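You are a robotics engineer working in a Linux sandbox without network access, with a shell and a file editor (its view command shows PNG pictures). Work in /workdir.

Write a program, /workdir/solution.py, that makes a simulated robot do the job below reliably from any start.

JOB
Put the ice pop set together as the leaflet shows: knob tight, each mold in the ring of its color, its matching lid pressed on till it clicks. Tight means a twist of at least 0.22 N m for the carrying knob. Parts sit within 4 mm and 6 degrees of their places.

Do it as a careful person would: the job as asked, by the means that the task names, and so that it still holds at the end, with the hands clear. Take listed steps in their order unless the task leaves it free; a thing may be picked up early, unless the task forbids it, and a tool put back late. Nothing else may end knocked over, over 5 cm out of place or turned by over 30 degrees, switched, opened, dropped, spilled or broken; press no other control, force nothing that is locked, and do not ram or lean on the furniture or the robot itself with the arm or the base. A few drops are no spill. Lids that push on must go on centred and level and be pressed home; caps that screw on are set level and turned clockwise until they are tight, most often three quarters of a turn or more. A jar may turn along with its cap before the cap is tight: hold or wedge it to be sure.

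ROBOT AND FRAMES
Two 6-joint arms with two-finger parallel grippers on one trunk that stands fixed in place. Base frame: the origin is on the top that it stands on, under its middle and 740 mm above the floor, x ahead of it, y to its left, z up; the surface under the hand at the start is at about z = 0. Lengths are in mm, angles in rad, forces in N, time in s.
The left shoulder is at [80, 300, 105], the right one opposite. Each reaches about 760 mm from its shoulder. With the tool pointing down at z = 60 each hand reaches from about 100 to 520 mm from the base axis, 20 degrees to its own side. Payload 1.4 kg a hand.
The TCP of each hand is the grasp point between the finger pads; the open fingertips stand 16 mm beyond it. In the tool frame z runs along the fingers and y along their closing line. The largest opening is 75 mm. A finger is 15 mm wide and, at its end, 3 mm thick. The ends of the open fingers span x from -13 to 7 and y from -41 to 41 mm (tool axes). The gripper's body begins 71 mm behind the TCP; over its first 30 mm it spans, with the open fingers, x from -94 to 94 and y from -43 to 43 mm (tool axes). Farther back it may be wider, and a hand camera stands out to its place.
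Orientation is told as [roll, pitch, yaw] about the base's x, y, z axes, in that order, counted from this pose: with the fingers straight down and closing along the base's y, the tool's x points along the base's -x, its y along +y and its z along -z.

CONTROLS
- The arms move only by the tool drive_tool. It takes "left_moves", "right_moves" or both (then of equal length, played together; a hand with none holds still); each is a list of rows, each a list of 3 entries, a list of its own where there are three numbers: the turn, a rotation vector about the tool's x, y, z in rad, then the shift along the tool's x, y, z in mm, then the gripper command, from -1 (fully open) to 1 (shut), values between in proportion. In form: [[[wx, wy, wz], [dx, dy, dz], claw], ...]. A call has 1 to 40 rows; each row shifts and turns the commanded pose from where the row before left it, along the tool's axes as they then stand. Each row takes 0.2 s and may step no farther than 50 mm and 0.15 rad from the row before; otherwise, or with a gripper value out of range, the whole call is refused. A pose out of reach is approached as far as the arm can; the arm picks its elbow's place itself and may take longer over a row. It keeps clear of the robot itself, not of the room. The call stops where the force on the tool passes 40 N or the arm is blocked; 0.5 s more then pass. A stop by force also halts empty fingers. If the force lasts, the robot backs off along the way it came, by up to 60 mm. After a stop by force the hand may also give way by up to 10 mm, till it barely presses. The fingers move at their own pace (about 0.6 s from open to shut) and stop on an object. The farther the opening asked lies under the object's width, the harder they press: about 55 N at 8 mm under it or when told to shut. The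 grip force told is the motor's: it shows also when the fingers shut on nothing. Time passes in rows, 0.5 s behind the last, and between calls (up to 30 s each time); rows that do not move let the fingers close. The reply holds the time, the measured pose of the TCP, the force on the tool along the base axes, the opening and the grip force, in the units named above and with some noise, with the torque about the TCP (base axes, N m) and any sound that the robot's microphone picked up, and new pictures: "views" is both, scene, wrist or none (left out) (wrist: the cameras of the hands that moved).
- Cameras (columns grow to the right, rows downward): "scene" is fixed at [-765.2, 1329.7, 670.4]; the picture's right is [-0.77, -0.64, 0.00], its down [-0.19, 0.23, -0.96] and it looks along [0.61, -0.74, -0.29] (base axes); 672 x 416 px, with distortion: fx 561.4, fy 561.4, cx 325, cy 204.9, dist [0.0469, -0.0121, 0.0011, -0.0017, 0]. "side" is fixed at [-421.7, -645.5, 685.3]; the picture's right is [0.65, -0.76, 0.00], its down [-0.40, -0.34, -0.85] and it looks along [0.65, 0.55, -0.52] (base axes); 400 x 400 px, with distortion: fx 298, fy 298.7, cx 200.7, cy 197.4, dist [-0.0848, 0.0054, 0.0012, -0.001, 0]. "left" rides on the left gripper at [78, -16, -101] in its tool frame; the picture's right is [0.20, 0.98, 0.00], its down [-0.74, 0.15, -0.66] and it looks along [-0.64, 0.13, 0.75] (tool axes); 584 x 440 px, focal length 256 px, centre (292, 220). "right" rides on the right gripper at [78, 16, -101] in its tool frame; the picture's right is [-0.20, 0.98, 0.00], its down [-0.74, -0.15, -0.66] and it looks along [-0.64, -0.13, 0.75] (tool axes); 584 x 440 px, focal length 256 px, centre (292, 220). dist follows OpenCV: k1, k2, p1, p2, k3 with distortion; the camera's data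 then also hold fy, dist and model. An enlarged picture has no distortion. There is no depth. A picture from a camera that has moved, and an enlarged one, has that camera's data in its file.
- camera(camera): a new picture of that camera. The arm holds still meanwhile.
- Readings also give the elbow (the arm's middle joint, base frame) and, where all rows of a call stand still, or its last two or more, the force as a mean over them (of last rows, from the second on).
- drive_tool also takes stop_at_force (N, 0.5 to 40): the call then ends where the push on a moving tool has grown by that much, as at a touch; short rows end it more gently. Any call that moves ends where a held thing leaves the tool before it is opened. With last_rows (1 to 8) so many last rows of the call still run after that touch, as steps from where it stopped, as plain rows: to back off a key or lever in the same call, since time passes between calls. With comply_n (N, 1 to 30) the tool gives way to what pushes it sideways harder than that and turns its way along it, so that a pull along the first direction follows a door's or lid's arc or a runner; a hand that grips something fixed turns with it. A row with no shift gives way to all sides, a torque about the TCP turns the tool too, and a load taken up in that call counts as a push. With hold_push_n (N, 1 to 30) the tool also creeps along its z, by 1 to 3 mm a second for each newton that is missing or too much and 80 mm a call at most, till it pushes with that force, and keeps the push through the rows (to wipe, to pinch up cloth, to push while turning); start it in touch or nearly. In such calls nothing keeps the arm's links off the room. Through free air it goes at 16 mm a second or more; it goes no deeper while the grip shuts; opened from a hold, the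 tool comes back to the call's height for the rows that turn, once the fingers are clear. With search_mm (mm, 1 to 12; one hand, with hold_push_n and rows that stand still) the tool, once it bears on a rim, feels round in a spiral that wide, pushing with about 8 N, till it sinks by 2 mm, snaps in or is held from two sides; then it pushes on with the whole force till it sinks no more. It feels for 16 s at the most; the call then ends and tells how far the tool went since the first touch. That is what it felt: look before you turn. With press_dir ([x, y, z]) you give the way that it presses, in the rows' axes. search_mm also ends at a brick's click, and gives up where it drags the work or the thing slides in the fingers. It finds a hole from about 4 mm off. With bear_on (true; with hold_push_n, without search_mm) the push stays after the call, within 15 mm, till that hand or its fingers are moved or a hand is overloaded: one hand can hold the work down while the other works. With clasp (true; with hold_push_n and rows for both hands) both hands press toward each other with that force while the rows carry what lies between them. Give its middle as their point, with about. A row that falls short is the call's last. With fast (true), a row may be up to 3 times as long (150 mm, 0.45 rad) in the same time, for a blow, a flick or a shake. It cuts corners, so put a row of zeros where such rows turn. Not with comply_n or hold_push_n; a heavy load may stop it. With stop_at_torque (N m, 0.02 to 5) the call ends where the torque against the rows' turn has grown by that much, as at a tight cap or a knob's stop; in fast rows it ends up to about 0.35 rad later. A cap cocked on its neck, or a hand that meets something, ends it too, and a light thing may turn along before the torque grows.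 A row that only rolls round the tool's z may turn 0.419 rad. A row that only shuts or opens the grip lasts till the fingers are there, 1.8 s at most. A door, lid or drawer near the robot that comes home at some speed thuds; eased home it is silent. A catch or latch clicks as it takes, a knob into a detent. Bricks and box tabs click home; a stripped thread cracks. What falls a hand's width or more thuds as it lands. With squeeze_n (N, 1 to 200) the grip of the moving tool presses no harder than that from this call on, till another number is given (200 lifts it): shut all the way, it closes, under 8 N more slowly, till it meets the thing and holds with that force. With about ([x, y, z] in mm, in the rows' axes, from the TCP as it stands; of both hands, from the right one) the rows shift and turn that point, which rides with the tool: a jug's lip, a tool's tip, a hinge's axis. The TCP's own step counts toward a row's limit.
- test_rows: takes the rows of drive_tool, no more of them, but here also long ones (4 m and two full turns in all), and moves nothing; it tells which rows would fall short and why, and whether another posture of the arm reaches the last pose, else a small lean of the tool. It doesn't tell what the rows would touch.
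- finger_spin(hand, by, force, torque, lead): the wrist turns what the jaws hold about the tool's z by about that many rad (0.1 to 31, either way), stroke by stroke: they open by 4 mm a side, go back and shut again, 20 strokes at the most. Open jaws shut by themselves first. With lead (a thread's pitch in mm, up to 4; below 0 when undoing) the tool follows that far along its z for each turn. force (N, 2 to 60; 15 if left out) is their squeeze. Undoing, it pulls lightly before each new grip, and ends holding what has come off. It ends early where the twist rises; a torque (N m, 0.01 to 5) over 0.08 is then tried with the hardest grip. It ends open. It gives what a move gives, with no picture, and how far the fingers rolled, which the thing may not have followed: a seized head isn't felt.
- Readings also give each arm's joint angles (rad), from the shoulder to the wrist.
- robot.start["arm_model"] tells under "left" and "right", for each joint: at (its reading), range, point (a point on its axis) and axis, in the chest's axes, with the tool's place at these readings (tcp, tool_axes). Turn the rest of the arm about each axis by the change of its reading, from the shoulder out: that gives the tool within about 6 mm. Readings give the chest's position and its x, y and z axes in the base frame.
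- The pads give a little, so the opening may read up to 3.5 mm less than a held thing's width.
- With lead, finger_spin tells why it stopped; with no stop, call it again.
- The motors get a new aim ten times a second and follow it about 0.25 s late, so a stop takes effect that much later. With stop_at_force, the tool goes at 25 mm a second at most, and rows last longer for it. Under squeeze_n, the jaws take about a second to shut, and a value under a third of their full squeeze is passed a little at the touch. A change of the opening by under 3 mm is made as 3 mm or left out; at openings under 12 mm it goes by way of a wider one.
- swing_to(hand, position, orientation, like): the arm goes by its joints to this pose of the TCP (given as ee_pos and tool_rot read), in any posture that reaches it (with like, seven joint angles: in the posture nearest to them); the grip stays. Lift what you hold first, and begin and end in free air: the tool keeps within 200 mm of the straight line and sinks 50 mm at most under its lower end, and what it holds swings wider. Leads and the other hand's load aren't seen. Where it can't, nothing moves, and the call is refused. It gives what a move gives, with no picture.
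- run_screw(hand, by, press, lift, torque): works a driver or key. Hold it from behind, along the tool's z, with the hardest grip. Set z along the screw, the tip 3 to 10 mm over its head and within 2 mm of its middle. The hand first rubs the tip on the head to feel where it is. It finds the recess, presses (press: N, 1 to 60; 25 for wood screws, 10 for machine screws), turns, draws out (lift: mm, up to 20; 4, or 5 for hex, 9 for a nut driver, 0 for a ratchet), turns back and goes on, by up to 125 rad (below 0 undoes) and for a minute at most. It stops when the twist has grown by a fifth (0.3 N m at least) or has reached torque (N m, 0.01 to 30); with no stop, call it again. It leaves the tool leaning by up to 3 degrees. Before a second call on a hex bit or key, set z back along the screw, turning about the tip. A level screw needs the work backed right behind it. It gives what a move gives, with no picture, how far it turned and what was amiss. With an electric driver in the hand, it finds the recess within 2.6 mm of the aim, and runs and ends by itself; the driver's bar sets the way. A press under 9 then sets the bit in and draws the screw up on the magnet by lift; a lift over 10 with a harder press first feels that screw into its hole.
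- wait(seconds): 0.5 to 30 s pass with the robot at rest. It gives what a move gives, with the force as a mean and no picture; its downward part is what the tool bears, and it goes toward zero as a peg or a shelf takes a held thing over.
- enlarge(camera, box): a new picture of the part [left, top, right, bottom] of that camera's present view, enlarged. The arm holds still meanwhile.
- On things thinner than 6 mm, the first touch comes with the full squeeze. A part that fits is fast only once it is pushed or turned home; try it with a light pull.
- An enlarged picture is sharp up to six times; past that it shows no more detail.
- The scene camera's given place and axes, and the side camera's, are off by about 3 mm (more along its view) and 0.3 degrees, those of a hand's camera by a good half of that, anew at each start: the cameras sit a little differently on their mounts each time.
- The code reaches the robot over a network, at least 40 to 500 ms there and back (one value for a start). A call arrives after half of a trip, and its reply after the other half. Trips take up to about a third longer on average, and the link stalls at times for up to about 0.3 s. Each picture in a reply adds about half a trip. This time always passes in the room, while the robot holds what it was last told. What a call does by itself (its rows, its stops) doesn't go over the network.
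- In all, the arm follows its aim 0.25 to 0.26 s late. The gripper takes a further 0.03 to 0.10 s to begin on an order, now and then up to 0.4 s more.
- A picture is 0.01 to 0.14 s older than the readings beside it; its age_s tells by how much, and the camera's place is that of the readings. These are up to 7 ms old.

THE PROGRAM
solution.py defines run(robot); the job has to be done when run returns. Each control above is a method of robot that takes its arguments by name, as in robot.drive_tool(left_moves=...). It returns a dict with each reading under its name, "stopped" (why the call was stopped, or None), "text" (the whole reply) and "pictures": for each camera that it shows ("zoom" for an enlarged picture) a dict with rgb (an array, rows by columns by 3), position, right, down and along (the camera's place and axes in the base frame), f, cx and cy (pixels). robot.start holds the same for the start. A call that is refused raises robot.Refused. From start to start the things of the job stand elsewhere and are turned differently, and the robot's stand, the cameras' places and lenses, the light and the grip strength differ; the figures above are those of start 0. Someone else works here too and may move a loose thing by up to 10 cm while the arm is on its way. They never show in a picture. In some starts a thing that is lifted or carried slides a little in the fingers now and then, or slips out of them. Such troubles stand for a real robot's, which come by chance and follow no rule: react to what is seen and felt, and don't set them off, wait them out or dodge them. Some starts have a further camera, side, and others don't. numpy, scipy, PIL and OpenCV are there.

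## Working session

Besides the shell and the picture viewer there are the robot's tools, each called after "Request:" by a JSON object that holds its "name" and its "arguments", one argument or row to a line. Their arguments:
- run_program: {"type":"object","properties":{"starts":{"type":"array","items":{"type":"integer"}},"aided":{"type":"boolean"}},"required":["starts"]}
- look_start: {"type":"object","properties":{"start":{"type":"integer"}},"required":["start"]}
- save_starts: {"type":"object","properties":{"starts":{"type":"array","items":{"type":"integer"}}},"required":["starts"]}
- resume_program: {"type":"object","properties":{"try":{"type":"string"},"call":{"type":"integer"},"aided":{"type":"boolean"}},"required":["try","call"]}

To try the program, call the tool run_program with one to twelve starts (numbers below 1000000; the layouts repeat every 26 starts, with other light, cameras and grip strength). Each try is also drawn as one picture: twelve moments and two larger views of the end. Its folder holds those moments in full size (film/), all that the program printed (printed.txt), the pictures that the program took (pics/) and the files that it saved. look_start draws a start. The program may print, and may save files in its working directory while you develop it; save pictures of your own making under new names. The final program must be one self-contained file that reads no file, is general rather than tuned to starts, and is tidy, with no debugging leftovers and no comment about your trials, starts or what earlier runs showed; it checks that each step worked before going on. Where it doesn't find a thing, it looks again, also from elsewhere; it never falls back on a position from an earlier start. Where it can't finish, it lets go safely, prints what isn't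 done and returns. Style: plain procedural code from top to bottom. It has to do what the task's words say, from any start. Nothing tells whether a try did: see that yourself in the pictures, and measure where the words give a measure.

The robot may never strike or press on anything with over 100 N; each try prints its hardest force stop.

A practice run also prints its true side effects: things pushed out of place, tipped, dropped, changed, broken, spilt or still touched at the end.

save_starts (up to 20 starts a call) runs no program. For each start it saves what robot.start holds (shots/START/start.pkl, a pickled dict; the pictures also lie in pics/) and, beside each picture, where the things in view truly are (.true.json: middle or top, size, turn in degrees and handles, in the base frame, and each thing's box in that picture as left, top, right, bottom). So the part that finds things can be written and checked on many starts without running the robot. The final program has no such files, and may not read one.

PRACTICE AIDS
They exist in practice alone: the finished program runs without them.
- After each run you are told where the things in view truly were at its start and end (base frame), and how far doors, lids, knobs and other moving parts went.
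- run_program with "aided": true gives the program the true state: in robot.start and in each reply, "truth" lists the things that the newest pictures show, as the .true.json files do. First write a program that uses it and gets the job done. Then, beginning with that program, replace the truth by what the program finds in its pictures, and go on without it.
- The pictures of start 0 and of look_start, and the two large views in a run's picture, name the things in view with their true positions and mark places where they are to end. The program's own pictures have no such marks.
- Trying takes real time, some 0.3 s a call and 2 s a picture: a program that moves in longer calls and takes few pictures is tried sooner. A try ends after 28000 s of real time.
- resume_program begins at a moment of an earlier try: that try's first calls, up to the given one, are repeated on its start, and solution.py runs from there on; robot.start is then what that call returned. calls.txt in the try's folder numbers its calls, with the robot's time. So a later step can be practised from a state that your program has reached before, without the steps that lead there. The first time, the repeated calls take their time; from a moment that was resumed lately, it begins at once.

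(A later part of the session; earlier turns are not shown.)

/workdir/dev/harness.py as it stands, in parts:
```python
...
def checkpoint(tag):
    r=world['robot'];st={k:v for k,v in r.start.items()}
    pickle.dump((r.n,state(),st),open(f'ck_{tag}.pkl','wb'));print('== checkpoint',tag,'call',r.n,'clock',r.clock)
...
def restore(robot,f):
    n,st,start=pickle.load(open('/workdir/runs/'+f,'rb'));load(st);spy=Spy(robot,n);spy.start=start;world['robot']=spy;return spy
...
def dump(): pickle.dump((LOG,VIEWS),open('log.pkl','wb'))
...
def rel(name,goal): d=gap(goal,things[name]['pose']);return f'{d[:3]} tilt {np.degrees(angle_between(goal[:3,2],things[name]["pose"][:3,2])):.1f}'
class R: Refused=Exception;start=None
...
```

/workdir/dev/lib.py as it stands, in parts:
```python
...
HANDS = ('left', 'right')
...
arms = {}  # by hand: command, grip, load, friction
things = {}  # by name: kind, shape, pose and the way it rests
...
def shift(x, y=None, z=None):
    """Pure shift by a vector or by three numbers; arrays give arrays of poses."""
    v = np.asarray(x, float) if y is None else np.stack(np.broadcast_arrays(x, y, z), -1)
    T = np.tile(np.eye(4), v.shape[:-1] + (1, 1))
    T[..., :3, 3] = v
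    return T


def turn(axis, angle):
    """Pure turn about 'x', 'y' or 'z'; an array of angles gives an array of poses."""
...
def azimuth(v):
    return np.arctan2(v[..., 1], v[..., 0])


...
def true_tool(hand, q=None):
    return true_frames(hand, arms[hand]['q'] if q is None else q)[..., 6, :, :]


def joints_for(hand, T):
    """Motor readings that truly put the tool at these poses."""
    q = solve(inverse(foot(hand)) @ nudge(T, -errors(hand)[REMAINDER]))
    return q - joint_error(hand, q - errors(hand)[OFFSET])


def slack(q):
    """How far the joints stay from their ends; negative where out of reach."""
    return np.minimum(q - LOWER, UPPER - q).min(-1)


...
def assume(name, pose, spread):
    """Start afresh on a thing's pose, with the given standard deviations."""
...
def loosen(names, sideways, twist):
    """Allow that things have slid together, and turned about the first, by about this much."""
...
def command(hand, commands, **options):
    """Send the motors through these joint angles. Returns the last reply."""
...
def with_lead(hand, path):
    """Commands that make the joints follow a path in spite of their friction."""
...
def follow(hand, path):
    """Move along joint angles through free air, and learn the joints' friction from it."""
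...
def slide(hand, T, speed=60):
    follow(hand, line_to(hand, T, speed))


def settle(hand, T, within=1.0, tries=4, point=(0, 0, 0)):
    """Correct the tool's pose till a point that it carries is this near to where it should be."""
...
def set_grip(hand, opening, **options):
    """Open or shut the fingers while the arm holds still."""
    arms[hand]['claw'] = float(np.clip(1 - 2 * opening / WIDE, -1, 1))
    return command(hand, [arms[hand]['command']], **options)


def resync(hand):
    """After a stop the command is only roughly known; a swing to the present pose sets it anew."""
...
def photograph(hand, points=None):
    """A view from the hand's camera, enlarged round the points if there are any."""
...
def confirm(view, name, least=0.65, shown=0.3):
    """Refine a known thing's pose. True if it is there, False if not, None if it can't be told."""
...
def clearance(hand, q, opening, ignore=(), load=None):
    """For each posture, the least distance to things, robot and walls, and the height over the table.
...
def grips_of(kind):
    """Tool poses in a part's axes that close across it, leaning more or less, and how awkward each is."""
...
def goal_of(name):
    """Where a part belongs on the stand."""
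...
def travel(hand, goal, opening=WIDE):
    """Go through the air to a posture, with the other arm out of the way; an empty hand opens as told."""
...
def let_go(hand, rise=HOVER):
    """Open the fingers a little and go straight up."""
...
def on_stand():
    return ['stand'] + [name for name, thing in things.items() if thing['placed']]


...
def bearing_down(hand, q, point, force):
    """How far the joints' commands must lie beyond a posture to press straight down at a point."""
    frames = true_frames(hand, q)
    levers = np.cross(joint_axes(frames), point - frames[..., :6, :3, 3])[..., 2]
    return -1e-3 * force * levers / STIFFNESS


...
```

View /workdir/v/m.png

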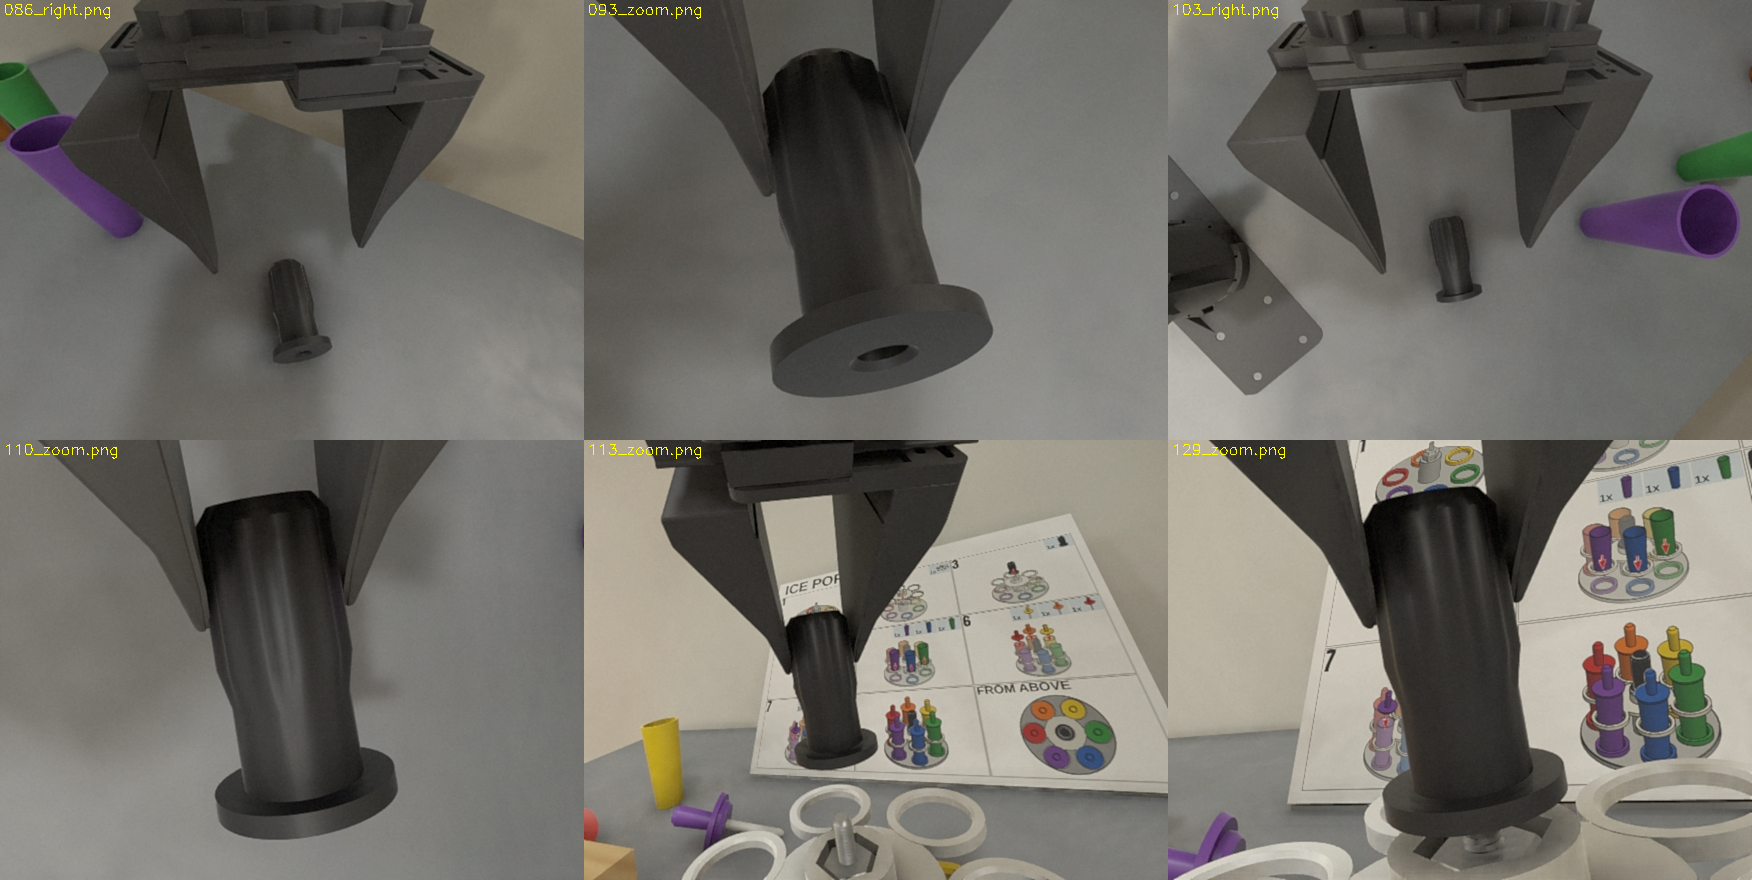

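```bash
cd /workdir && cat > dev/t19.py <<'E'
from harness import *
for run in ('013_start1','013_start0','013_start22','013_start2'):
  restore(R(),f'{run}/ck_survey.pkl');things['carrier']['pose']=goal_of('carrier');things['knob']['pose']=shift(0,0,8)@goal_of('knob')
  leans,_=grips_of('knob');leans=leans[(leans[:,2,2]<-.8)]
  for h in HANDS:
    K=shift(things['knob']['pose'][:3,3]);d=K[:3,3]-arms[h]['foot'][:3,3];print(run,h,np.hypot(*d[:2]))
    if np.hypot(*d[:2])>430: continue
    S=turn('z',azimuth(d)+np.radians(np.arange(-180,180,7.5)))
    for G in leans:
        q=joints_for(h,K@S@G);room,_=clearance(h,q,47,['knob'])
        print('%5.1f'%np.degrees(np.arctan2(G[0,2],-G[2,2])),''.join('.' if s<.03 else 'x' if r<5 else str(min(9,int(s*30))) for s,r in zip(slack(q),room)))
E
python dev/t19.py
```

```text
013_start1 left 405.0408453956853
-30.0 ........5841..........................3773......
-22.5 ........4630..........................3562......
-15.0 ........342...........................2351......
 -7.5 ........121............................13.......
  0.0 ................................................
  7.5 .....................1111111....................
 15.0 ...............1234567777777665431..............
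 22.5 ..............135799999999999997641.............
 30.0 ..............258999999999999999862.............
013_start1 right 451.2356336721042
013_start0 left 437.4007462631885
013_start0 right 337.20358985857024
-30.0 .......4999641.....................0368994......
-22.5 .......27986421....................2468983......
-15.0 .......159865421.................023567961......
 -7.5 ........47765443211...........11233456674.......
  0.0 ........265555554444444444444444455555552.......
  7.5 .........3445566777888888888888776655444........
 15.0 .........1234578999999999999999998765321........
 22.5 ...........2357999999999999999999986420.........
 30.0 ............25799999999999999999998530..........
013_start22 left 294.6759811198509
-30.0 ......49998642.....................1368994......
-22.5 ......279986431...................13468972......
-15.0 .......5987654321...............123456784.......
 -7.5 .......3776655443322111111111223344556662.......
  0.0 .......155555555555555555555555555555554........
  7.5 ........24455667778889999999888877665542........
 15.0 .........234567899999999999999999876543.........
 22.5 ..........12467999999999999999999976420.........
 30.0 ...........035799999999999999999997531..........
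013_start22 right 605.4794453566913
013_start2 left 546.19796537374
013_start2 right 319.70673075360725
-30.0 .......38997531....................25799972.....
-22.5 .......169986421.................1246799961.....
-15.0 ........4898654321.............02345679984......
 -7.5 ........2687765544322211111222334556778962......
  0.0 .........47777766666666666666666667777774.......
  7.5 .........26677888999999999999999888776652.......
 15.0 ..........456789999999999999999999876543........
 22.5 ..........145799999999999999999999975421........
 30.0 ...........246999999999999999999999742..........
```

```bash
cd /workdir && cat > solution.py <<'E'
import sys; sys.path.insert(0,'/workdir/dev')
from harness import *
def run(robot):
  try:
    restore(robot,'014_start12/ck_down.pkl')
    h='right';name='knob';arm=arms[h];slide(h,true_tool(h),20);let_go(h,35)
    G=grips_of('knob')[0][18];print(G)
    az=azimuth(goal_of(name)[:3,3]-arm['foot'][:3,3]);z=things[name]['pose'][2,3]
    def tool(a,up=0): return shift(*goal_of(name)[:2,3],z+up)@turn('z',az+a)@G
    travel(h,joints_for(h,tool(1.1,35)),50)
    def look():
        loosen(on_stand(),2,.05);assume(name,things[name]['pose'],[2,2,3,.03,.03,.01]);v=photograph(h)
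        print('look',confirm(v,'stand'),confirm(v,'carrier'),confirm(v,name),rel(name,goal_of(name)),'stand',things['stand']['pose'][:3,3],np.degrees(azimuth(things['stand']['pose'][:3,0])).round(1))
    look();z=things[name]['pose'][2,3]
    slide(h,tool(1.1),40);settle(h,tool(1.1))
    checkpoint('open')
    for stroke in range(8):
        set_grip(h,0,squeeze_n=30)
        A=np.linspace(1.1,-1.1,25);q=joints_for(h,np.array([tool(a) for a in A]))
        c=np.array(with_lead(h,q))+bearing_down(h,q,goal_of(name)[:3,3],8)
        for part in (c[:1],c[1:9],c[9:17],c[17:]):
            r=command(h,part,stop_at_torque=.3)
            print(stroke,np.degrees(azimuth(-true_tool(h)[:3,0])-az).round(1),(true_tool(h)[2,3]-tool(0)[2,3]).round(1),r['right_wrist_torque'],r['right_wrist_force'],arm['opening'],r['stopped'])
            if r['stopped']: break
        if r['stopped']: break
        slide(h,true_tool(h),20);set_grip(h,42)
        follow(h,q[::-1][::2])
        look();z=things[name]['pose'][2,3];settle(h,tool(1.1))
    checkpoint('end')
  finally: dump()
E
```

```text
(no output)
```

Request:
{"name": "resume_program", "arguments": {
  "try": "014_start12",
  "call": 106
}}

```text
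start 12: the program ran to its end; ended at 256 s after 53 calls; force stops 0; side effects: pop knob is still touched; picture: runs/015_start12/film.png
truly, at the start (base frame, mm): ice pop stand middle [347.0, -70.0, 45.0], turned -90.0 degrees; mold carrier middle [256.0, -299.0, 9.0], turned -21.0 degrees; red ice pop mold middle [438.0, 368.0, 48.0], turned 104.0 degrees; orange ice pop mold middle [566.0, -474.0, 48.0], turned 147.0 degrees; yellow ice pop mold middle [483.0, 206.0, 48.0], turned -89.0 degrees; green ice pop mold middle [437.0, -494.0, 48.0], turned -147.0 degrees; blue ice pop mold middle [158.0, 28.0, 48.0], turned 32.0 degrees; purple ice pop mold middle [326.0, -473.0, 48.0], turned -98.0 degrees; carrying knob middle [159.0, -489.0, 16.0], turned -46.0 degrees; red ice pop lid middle [397.0, 234.0, 18.0], turned 79.0 degrees; orange ice pop lid middle [149.0, 139.0, 18.0], turned 131.0 degrees; yellow ice pop lid middle [160.0, -94.0, 18.0], turned 104.0 degrees; green ice pop lid middle [257.0, 378.0, 18.0], turned 76.0 degrees; blue ice pop lid middle [61.0, 121.0, 18.0], turned -103.0 degrees; purple ice pop lid middle [433.0, 76.0, 18.0], turned -42.0 degrees; lid holder middle [287.0, 175.0, 29.0], turned -90.0 degrees
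truly, at the end (base frame, mm): ice pop stand middle [347.0, -70.0, 45.0], turned -90.0 degrees; mold carrier middle [347.0, -70.0, 64.0], turned 30.0 degrees; red ice pop mold middle [438.0, 368.0, 48.0], turned 104.0 degrees; orange ice pop mold middle [566.0, -474.0, 48.0], turned 147.0 degrees; yellow ice pop mold middle [483.0, 206.0, 48.0], turned -89.0 degrees; green ice pop mold middle [437.0, -494.0, 48.0], turned -147.0 degrees; blue ice pop mold middle [158.0, 28.0, 48.0], turned 32.0 degrees; purple ice pop mold middle [326.0, -473.0, 48.0], turned -98.0 degrees; carrying knob middle [347.0, -70.0, 109.0], turned 91.0 degrees; red ice pop lid middle [397.0, 234.0, 18.0], turned 79.0 degrees; orange ice pop lid middle [149.0, 139.0, 18.0], turned 131.0 degrees; yellow ice pop lid middle [160.0, -94.0, 18.0], turned 104.0 degrees; green ice pop lid middle [257.0, 378.0, 18.0], turned 76.0 degrees; blue ice pop lid middle [61.0, 121.0, 18.0], turned -103.0 degrees; purple ice pop lid middle [433.0, 76.0, 18.0], turned -42.0 degrees; lid holder middle [287.0, 175.0, 29.0], turned -90.0 degrees
[[-0.97  0.    0.26 -4.58]
 [ 0.    1.    0.    0.  ]
 [-0.26  0.   -0.97 52.5 ]
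 [ 0.    0.    0.    1.  ]]
look True True True [-0.01  0.77  5.89] tilt 0.1 stand [347.87 -70.72   0.07] 89.4
== checkpoint open call 113 clock 176.3
0 63.0 -1.3 [-0.14, 0.03, 0.06] [0.4, 0.5, 8.2] 27.0 None
0 21.5 -1.7 [-0.17, -0.12, 0.06] [0.2, 1.1, 7.0] 27.0 None
0 -20.5 -1.8 [0.02, -0.2, 0.05] [-1.3, -2.3, 8.0] 27.0 None
0 -62.6 -2.0 [-0.01, -0.03, 0.04] [-1.4, -1.7, 7.0] 27.0 None
look True True True [0.02 0.59 6.06] tilt 0.4 stand [347.86 -70.72   0.08] 89.4
1 63.1 0.7 [-0.1, 0.23, -0.07] [3.6, 1.4, 10.3] 27.0 None
1 21.5 0.3 [-0.11, -0.05, 0.08] [2.3, 0.5, 8.9] 27.0 None
1 -20.3 -0.0 [0.03, -0.25, 0.05] [-3.1, -1.0, 6.8] 27.0 None
1 -62.3 -0.2 [-0.09, -0.14, 0.03] [-1.7, -1.6, 6.9] 27.0 None
look True True True [-0.02  0.49  5.52] tilt 0.4 stand [347.97 -70.5    0.08] 89.5
2 63.1 -2.8 [0.02, -0.07, -0.04] [2.1, -0.5, 3.2] 27.0 None
2 21.4 -3.3 [-0.07, 0.0, 0.06] [1.9, 1.5, 5.4] 27.0 None
2 -20.6 -3.9 [0.09, -0.09, 0.06] [-1.4, -2.3, 5.7] 27.0 None
2 -62.7 -4.0 [0.2, -0.14, 0.04] [-1.8, -2.7, 4.6] 27.0 None
look True True True [-0.01  0.6   5.16] tilt 0.6 stand [348.03 -70.64   0.09] 89.5
3 63.1 -0.6 [-0.01, 0.04, 0.02] [1.4, 1.8, 8.2] 27.0 None
3 21.5 -0.9 [0.02, -0.32, 0.09] [0.7, 1.9, 6.8] 27.0 None
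3 -20.2 -1.4 [-0.14, -0.19, 0.05] [-2.5, -0.8, 7.8] 27.0 None
3 -62.5 -1.3 [0.14, -0.19, 0.06] [-0.5, -0.6, 7.9] 27.0 None
look True True True [-0.05  0.54  4.8 ] tilt 0.6 stand [347.89 -70.5    0.09] 89.5
   # 159 drive_tool stopped in row 1 (right hand): the torque grew by the amount asked; the commanded pose is now the measured one ['stopped in row 1 (right hand): the torque grew by the amount asked; the commanded pose is now the measured one']
4 63.1 -0.5 [0.11, -0.29, -0.01] [-0.8, -0.5, -0.1] 27.0 stopped in row 1 (right hand): the torque grew by the amount asked; the commanded pose is now the measured one
== checkpoint end call 159 clock 256.1
```

```bash
cd /workdir && cat > solution.py <<'E'
import sys; sys.path.insert(0,'/workdir/dev')
from harness import *
def run(robot):
  try:
    restore(robot,'015_start12/ck_end.pkl')
    h='right';name='knob';arm=arms[h]
    G=grips_of('knob')[0][18]
    az=azimuth(goal_of(name)[:3,3]-arm['foot'][:3,3]);z=things[name]['pose'][2,3]
    def tool(a,up=0): return shift(*goal_of(name)[:2,3],z+up)@turn('z',az+a)@G
    def look():
        loosen(on_stand(),2,.05);assume(name,things[name]['pose'],[2,2,3,.03,.03,.01]);v=photograph(h)
        print('look',confirm(v,'stand'),confirm(v,'carrier'),confirm(v,name),rel(name,goal_of(name)),'stand',things['stand']['pose'][:3,3],np.degrees(azimuth(things['stand']['pose'][:3,0])).round(1))
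    def show(r): print(stroke,np.degrees(azimuth(-true_tool(h)[:3,0])-az).round(1),(true_tool(h)[2,3]-tool(0)[2,3]).round(1),r['right_wrist_torque'],r['right_wrist_force'][2],arm['opening'],r['stopped'])
    set_grip(h,42);resync(h);settle(h,tool(1.4))
    for stroke in range(14):
        set_grip(h,0,squeeze_n=30)
        A=np.linspace(1.4,-1.4,29);q=joints_for(h,np.array([tool(a) for a in A]))
        c=np.array(with_lead(h,q))+bearing_down(h,q,goal_of(name)[:3,3],12)
        command(h,c[:2]);r=command(h,c[2:],stop_at_torque=.15);show(r)
        if r['stopped']: break
        command(h,q[-1:]);set_grip(h,42)
        follow(h,q[::-1][::2]);z-=.55
        if stroke%3==2: look();z=things[name]['pose'][2,3]
    checkpoint('end')
  finally: dump()
E
```

```text
(no output)
```

Request:
{"name": "resume_program", "arguments": {
  "try": "015_start12",
  "call": 159
}}

```text
start 12: the program ran to its end; ended at 442 s after 69 calls; force stops 0; side effects: pop knob is still touched; picture: runs/016_start12/film.png
truly, at the start (base frame, mm): ice pop stand middle [347.0, -70.0, 45.0], turned -90.0 degrees; mold carrier middle [256.0, -299.0, 9.0], turned -21.0 degrees; red ice pop mold middle [438.0, 368.0, 48.0], turned 104.0 degrees; orange ice pop mold middle [566.0, -474.0, 48.0], turned 147.0 degrees; yellow ice pop mold middle [483.0, 206.0, 48.0], turned -89.0 degrees; green ice pop mold middle [437.0, -494.0, 48.0], turned -147.0 degrees; blue ice pop mold middle [158.0, 28.0, 48.0], turned 32.0 degrees; purple ice pop mold middle [326.0, -473.0, 48.0], turned -98.0 degrees; carrying knob middle [159.0, -489.0, 16.0], turned -46.0 degrees; red ice pop lid middle [397.0, 234.0, 18.0], turned 79.0 degrees; orange ice pop lid middle [149.0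, 139.0, 18.0], turned 131.0 degrees; yellow ice pop lid middle [160.0, -94.0, 18.0], turned 104.0 degrees; green ice pop lid middle [257.0, 378.0, 18.0], turned 76.0 degrees; blue ice pop lid middle [61.0, 121.0, 18.0], turned -103.0 degrees; purple ice pop lid middle [433.0, 76.0, 18.0], turned -42.0 degrees; lid holder middle [287.0, 175.0, 29.0], turned -90.0 degrees
truly, at the end (base frame, mm): ice pop stand middle [347.0, -70.0, 45.0], turned -90.0 degrees; mold carrier middle [347.0, -70.0, 64.0], turned 30.0 degrees; red ice pop mold middle [438.0, 368.0, 48.0], turned 104.0 degrees; orange ice pop mold middle [566.0, -474.0, 48.0], turned 147.0 degrees; yellow ice pop mold middle [483.0, 206.0, 48.0], turned -89.0 degrees; green ice pop mold middle [437.0, -494.0, 48.0], turned -147.0 degrees; blue ice pop mold middle [158.0, 28.0, 48.0], turned 32.0 degrees; purple ice pop mold middle [326.0, -473.0, 48.0], turned -98.0 degrees; carrying knob middle [347.0, -70.0, 103.0], turned -130.0 degrees; red ice pop lid middle [397.0, 234.0, 18.0], turned 79.0 degrees; orange ice pop lid middle [149.0, 139.0, 18.0], turned 131.0 degrees; yellow ice pop lid middle [160.0, -94.0, 18.0], turned 104.0 degrees; green ice pop lid middle [257.0, 378.0, 18.0], turned 76.0 degrees; blue ice pop lid middle [61.0, 121.0, 18.0], turned -103.0 degrees; purple ice pop lid middle [433.0, 76.0, 18.0], turned -42.0 degrees; lid holder middle [287.0, 175.0, 29.0], turned -90.0 degrees
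0 -79.9 -1.0 [0.04, -0.15, 0.06] 9.9 27.0 None
1 -79.9 -1.7 [0.03, -0.11, 0.04] 9.1 27.0 None
2 -80.0 -1.1 [0.11, -0.25, 0.06] 9.6 27.0 None
look True True True [-0.11  0.4   3.15] tilt 0.6 stand [347.73 -70.56   0.1 ] 89.5
3 -80.0 -2.0 [0.15, -0.18, 0.03] 10.8 26.8 None
4 -80.2 -1.8 [0.19, -0.16, 0.07] 9.7 26.8 None
5 -80.3 -1.6 [-0.02, -0.01, 0.07] 11.1 26.8 None
look True True True [-0.22  0.59  1.45] tilt 0.7 stand [347.7  -70.61   0.11] 89.4
6 -80.2 -2.0 [0.02, 0.04, 0.03] 10.4 27.0 None
7 -80.2 -2.8 [0.23, -0.26, 0.02] 9.1 27.0 None
8 -80.4 -1.6 [0.24, -0.3, 0.07] 9.1 27.0 None
look True True True [-0.11  0.32 -0.04] tilt 0.8 stand [347.68 -70.33   0.12] 89.5
9 -80.3 -2.0 [-0.1, 0.17, 0.02] 10.2 27.0 None
   # 228 drive_tool stopped in row 10 (right hand): the torque grew by the amount asked; the commanded pose is now the measured one ['stopped in row 10 (right hand): the torque grew by the amount asked; the commanded pose is now the measured one']
10 27.1 -0.9 [-0.03, 0.23, -0.08] 1.3 27.0 stopped in row 10 (right hand): the torque grew by the amount asked; the commanded pose is now the measured one
== checkpoint end call 228 clock 442.4
```

```bash
cd /workdir && cat > solution.py <<'E'
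import sys; sys.path.insert(0,'/workdir/dev')
from harness import *
def run(robot):
  try:
    restore(robot,'016_start12/ck_end.pkl')
    h='right';name='knob';arm=arms[h]
    G=grips_of('knob')[0][18]
    az=azimuth(goal_of(name)[:3,3]-arm['foot'][:3,3]);z=goal_of(name)[2,3]-1
    def tool(a,up=0): return shift(*goal_of(name)[:2,3],z+up)@turn('z',az+a)@G
    def look():
        loosen(on_stand(),2,.05);assume(name,things[name]['pose'],[2,2,3,.03,.03,.01]);v=photograph(h)
        print('look',confirm(v,'stand'),confirm(v,'carrier'),confirm(v,name),rel(name,goal_of(name)),'stand',things['stand']['pose'][:3,3],np.degrees(azimuth(things['stand']['pose'][:3,0])).round(1))
    def show(a,r): print(np.degrees(a).round(1),np.degrees(azimuth(-true_tool(h)[:3,0])-az).round(1),r['right_wrist_torque'],r['right_wrist_force'][2],arm['opening'],r['right_finger_force'],r['stopped'])
    set_grip(h,42);resync(h);slide(h,tool(1.0));settle(h,tool(1.0));look()
    set_grip(h,0,squeeze_n=50)
    A=np.radians(np.r_[np.arange(57,27,-2),np.arange(27,-50,-4)]);q=joints_for(h,np.array([tool(a) for a in A]))
    c=np.array(with_lead(h,q))+bearing_down(h,q,goal_of(name)[:3,3],22)
    for k,(a,ck) in enumerate(zip(A,c)):
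        r=command(h,[ck]);show(a,r)
        if k%8==7: look()
        if r['stopped']: break
    look()
  finally: dump()
E
```

```text
(no output)
```

Request:
{"name": "resume_program", "arguments": {
  "try": "016_start12",
  "call": 228
}}

```text
start 12: the program ran to its end; ended at 482 s after 48 calls; force stops 0; side effects: pop knob is still touched; picture: runs/017_start12/film.png
truly, at the start (base frame, mm): ice pop stand middle [347.0, -70.0, 45.0], turned -90.0 degrees; mold carrier middle [256.0, -299.0, 9.0], turned -21.0 degrees; red ice pop mold middle [438.0, 368.0, 48.0], turned 104.0 degrees; orange ice pop mold middle [566.0, -474.0, 48.0], turned 147.0 degrees; yellow ice pop mold middle [483.0, 206.0, 48.0], turned -89.0 degrees; green ice pop mold middle [437.0, -494.0, 48.0], turned -147.0 degrees; blue ice pop mold middle [158.0, 28.0, 48.0], turned 32.0 degrees; purple ice pop mold middle [326.0, -473.0, 48.0], turned -98.0 degrees; carrying knob middle [159.0, -489.0, 16.0], turned -46.0 degrees; red ice pop lid middle [397.0, 234.0, 18.0], turned 79.0 degrees; orange ice pop lid middle [149.0, 139.0, 18.0], turned 131.0 degrees; yellow ice pop lid middle [160.0, -94.0, 18.0], turned 104.0 degrees; green ice pop lid middle [257.0, 378.0, 18.0], turned 76.0 degrees; blue ice pop lid middle [61.0, 121.0, 18.0], turned -103.0 degrees; purple ice pop lid middle [433.0, 76.0, 18.0], turned -42.0 degrees; lid holder middle [287.0, 175.0, 29.0], turned -90.0 degrees
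truly, at the end (base frame, mm): ice pop stand middle [347.0, -70.0, 45.0], turned -90.0 degrees; mold carrier middle [347.0, -70.0, 64.0], turned 30.0 degrees; red ice pop mold middle [438.0, 368.0, 48.0], turned 104.0 degrees; orange ice pop mold middle [566.0, -474.0, 48.0], turned 147.0 degrees; yellow ice pop mold middle [483.0, 206.0, 48.0], turned -89.0 degrees; green ice pop mold middle [437.0, -494.0, 48.0], turned -147.0 degrees; blue ice pop mold middle [158.0, 28.0, 48.0], turned 32.0 degrees; purple ice pop mold middle [326.0, -473.0, 48.0], turned -98.0 degrees; carrying knob middle [347.0, -70.0, 103.0], turned -148.0 degrees; red ice pop lid middle [397.0, 234.0, 18.0], turned 79.0 degrees; orange ice pop lid middle [149.0, 139.0, 18.0], turned 131.0 degrees; yellow ice pop lid middle [160.0, -94.0, 18.0], turned 104.0 degrees; green ice pop lid middle [257.0, 378.0, 18.0], turned 76.0 degrees; blue ice pop lid middle [61.0, 121.0, 18.0], turned -103.0 degrees; purple ice pop lid middle [433.0, 76.0, 18.0], turned -42.0 degrees; lid holder middle [287.0, 175.0, 29.0], turned -90.0 degrees
look True True True [ 0.03  0.82 -1.15] tilt 0.5 stand [347.01 -69.77   0.13] 89.6
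57.0 57.4 [0.02, 0.26, 0.12] 19.6 26.8 53.7 None
55.0 56.7 [-0.1, 0.36, 0.31] 19.9 26.8 54.4 None
53.0 55.2 [0.32, -0.21, 0.37] 19.4 26.8 53.9 None
51.0 53.5 [0.24, -0.12, 0.42] 19.9 26.8 53.7 None
49.0 52.0 [0.18, 0.1, 0.51] 20.0 26.8 53.1 None
47.0 50.5 [-0.01, 0.16, 0.53] 20.9 26.8 54.0 None
45.0 48.6 [-0.03, 0.24, 0.59] 21.5 26.8 54.4 None
43.0 47.2 [0.04, 0.19, 0.66] 20.7 26.8 53.8 None
look True True True [ 0.36  1.03 -1.85] tilt 0.4 stand [346.38 -71.14   0.12] 89.4
41.0 45.5 [0.04, 0.32, 0.7] 20.3 26.8 53.9 None
39.0 43.7 [0.1, 0.27, 0.74] 20.2 26.8 54.1 None
37.0 42.3 [0.13, 0.2, 0.9] 20.7 26.8 54.1 None
35.0 40.4 [0.11, 0.27, 0.81] 20.1 26.8 53.9 None
33.0 38.8 [0.08, 0.2, 0.96] 20.0 26.8 53.5 None
31.0 36.8 [0.17, 0.31, 0.9] 19.9 26.8 53.7 None
29.0 35.1 [0.1, 0.27, 0.95] 18.7 27.0 53.8 None
27.0 33.6 [0.03, 0.25, 1.0] 20.1 27.0 53.8 None
look True True True [ 0.54  0.85 -1.54] tilt 0.3 stand [346.29 -71.27   0.11] 89.2
23.0 27.1 [0.16, 0.3, 0.6] 21.1 26.8 53.9 None
19.0 22.7 [0.07, 0.04, 0.54] 20.1 26.8 53.7 None
15.0 19.4 [0.19, 0.13, 0.69] 18.9 26.8 54.0 None
11.0 16.2 [0.19, 0.32, 0.83] 20.6 26.8 53.6 None
7.0 13.4 [0.18, 0.23, 1.05] 20.1 27.0 53.4 None
3.0 9.1 [0.13, 0.2, 0.94] 18.9 27.0 54.1 None
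-1.0 3.4 [0.25, 0.07, 0.63] 18.0 26.8 53.9 None
-5.0 0.3 [0.23, -0.18, 0.8] 19.2 26.8 54.0 None
look True True True [ 0.7   0.53 -1.31] tilt 0.2 stand [346.47 -70.77   0.11] 89.2
-9.0 -3.2 [0.26, -0.17, 0.92] 16.1 26.8 54.2 None
-13.0 -6.7 [0.34, -0.09, 0.95] 20.0 26.8 53.8 None
-17.0 -12.8 [0.39, -0.07, 0.63] 22.4 26.8 54.2 None
-21.0 -16.9 [0.35, -0.25, 0.64] 21.6 26.5 53.9 None
-25.0 -19.8 [0.17, -0.13, 0.76] 20.9 26.8 53.8 None
-29.0 -23.0 [0.66, -0.24, 1.02] 19.5 26.8 54.2 None
-33.0 -28.3 [0.33, -0.19, 0.73] 20.0 26.5 53.6 None
-37.0 -33.3 [0.28, -0.27, 0.55] 22.1 26.5 54.2 None
look True True True [ 0.58  0.11 -1.23] tilt 0.4 stand [347.04 -70.65   0.1 ] 89.3
-41.0 -36.8 [0.72, -0.19, 0.6] 19.2 26.5 53.8 None
-45.0 -39.4 [0.18, -0.19, 0.85] 20.5 26.5 54.5 None
-49.0 -42.6 [0.33, -0.21, 0.92] 19.1 26.5 53.9 None
look True True True [ 0.39  0.1  -1.  ] tilt 0.9 stand [347.69 -71.43   0.1 ] 88.9
```

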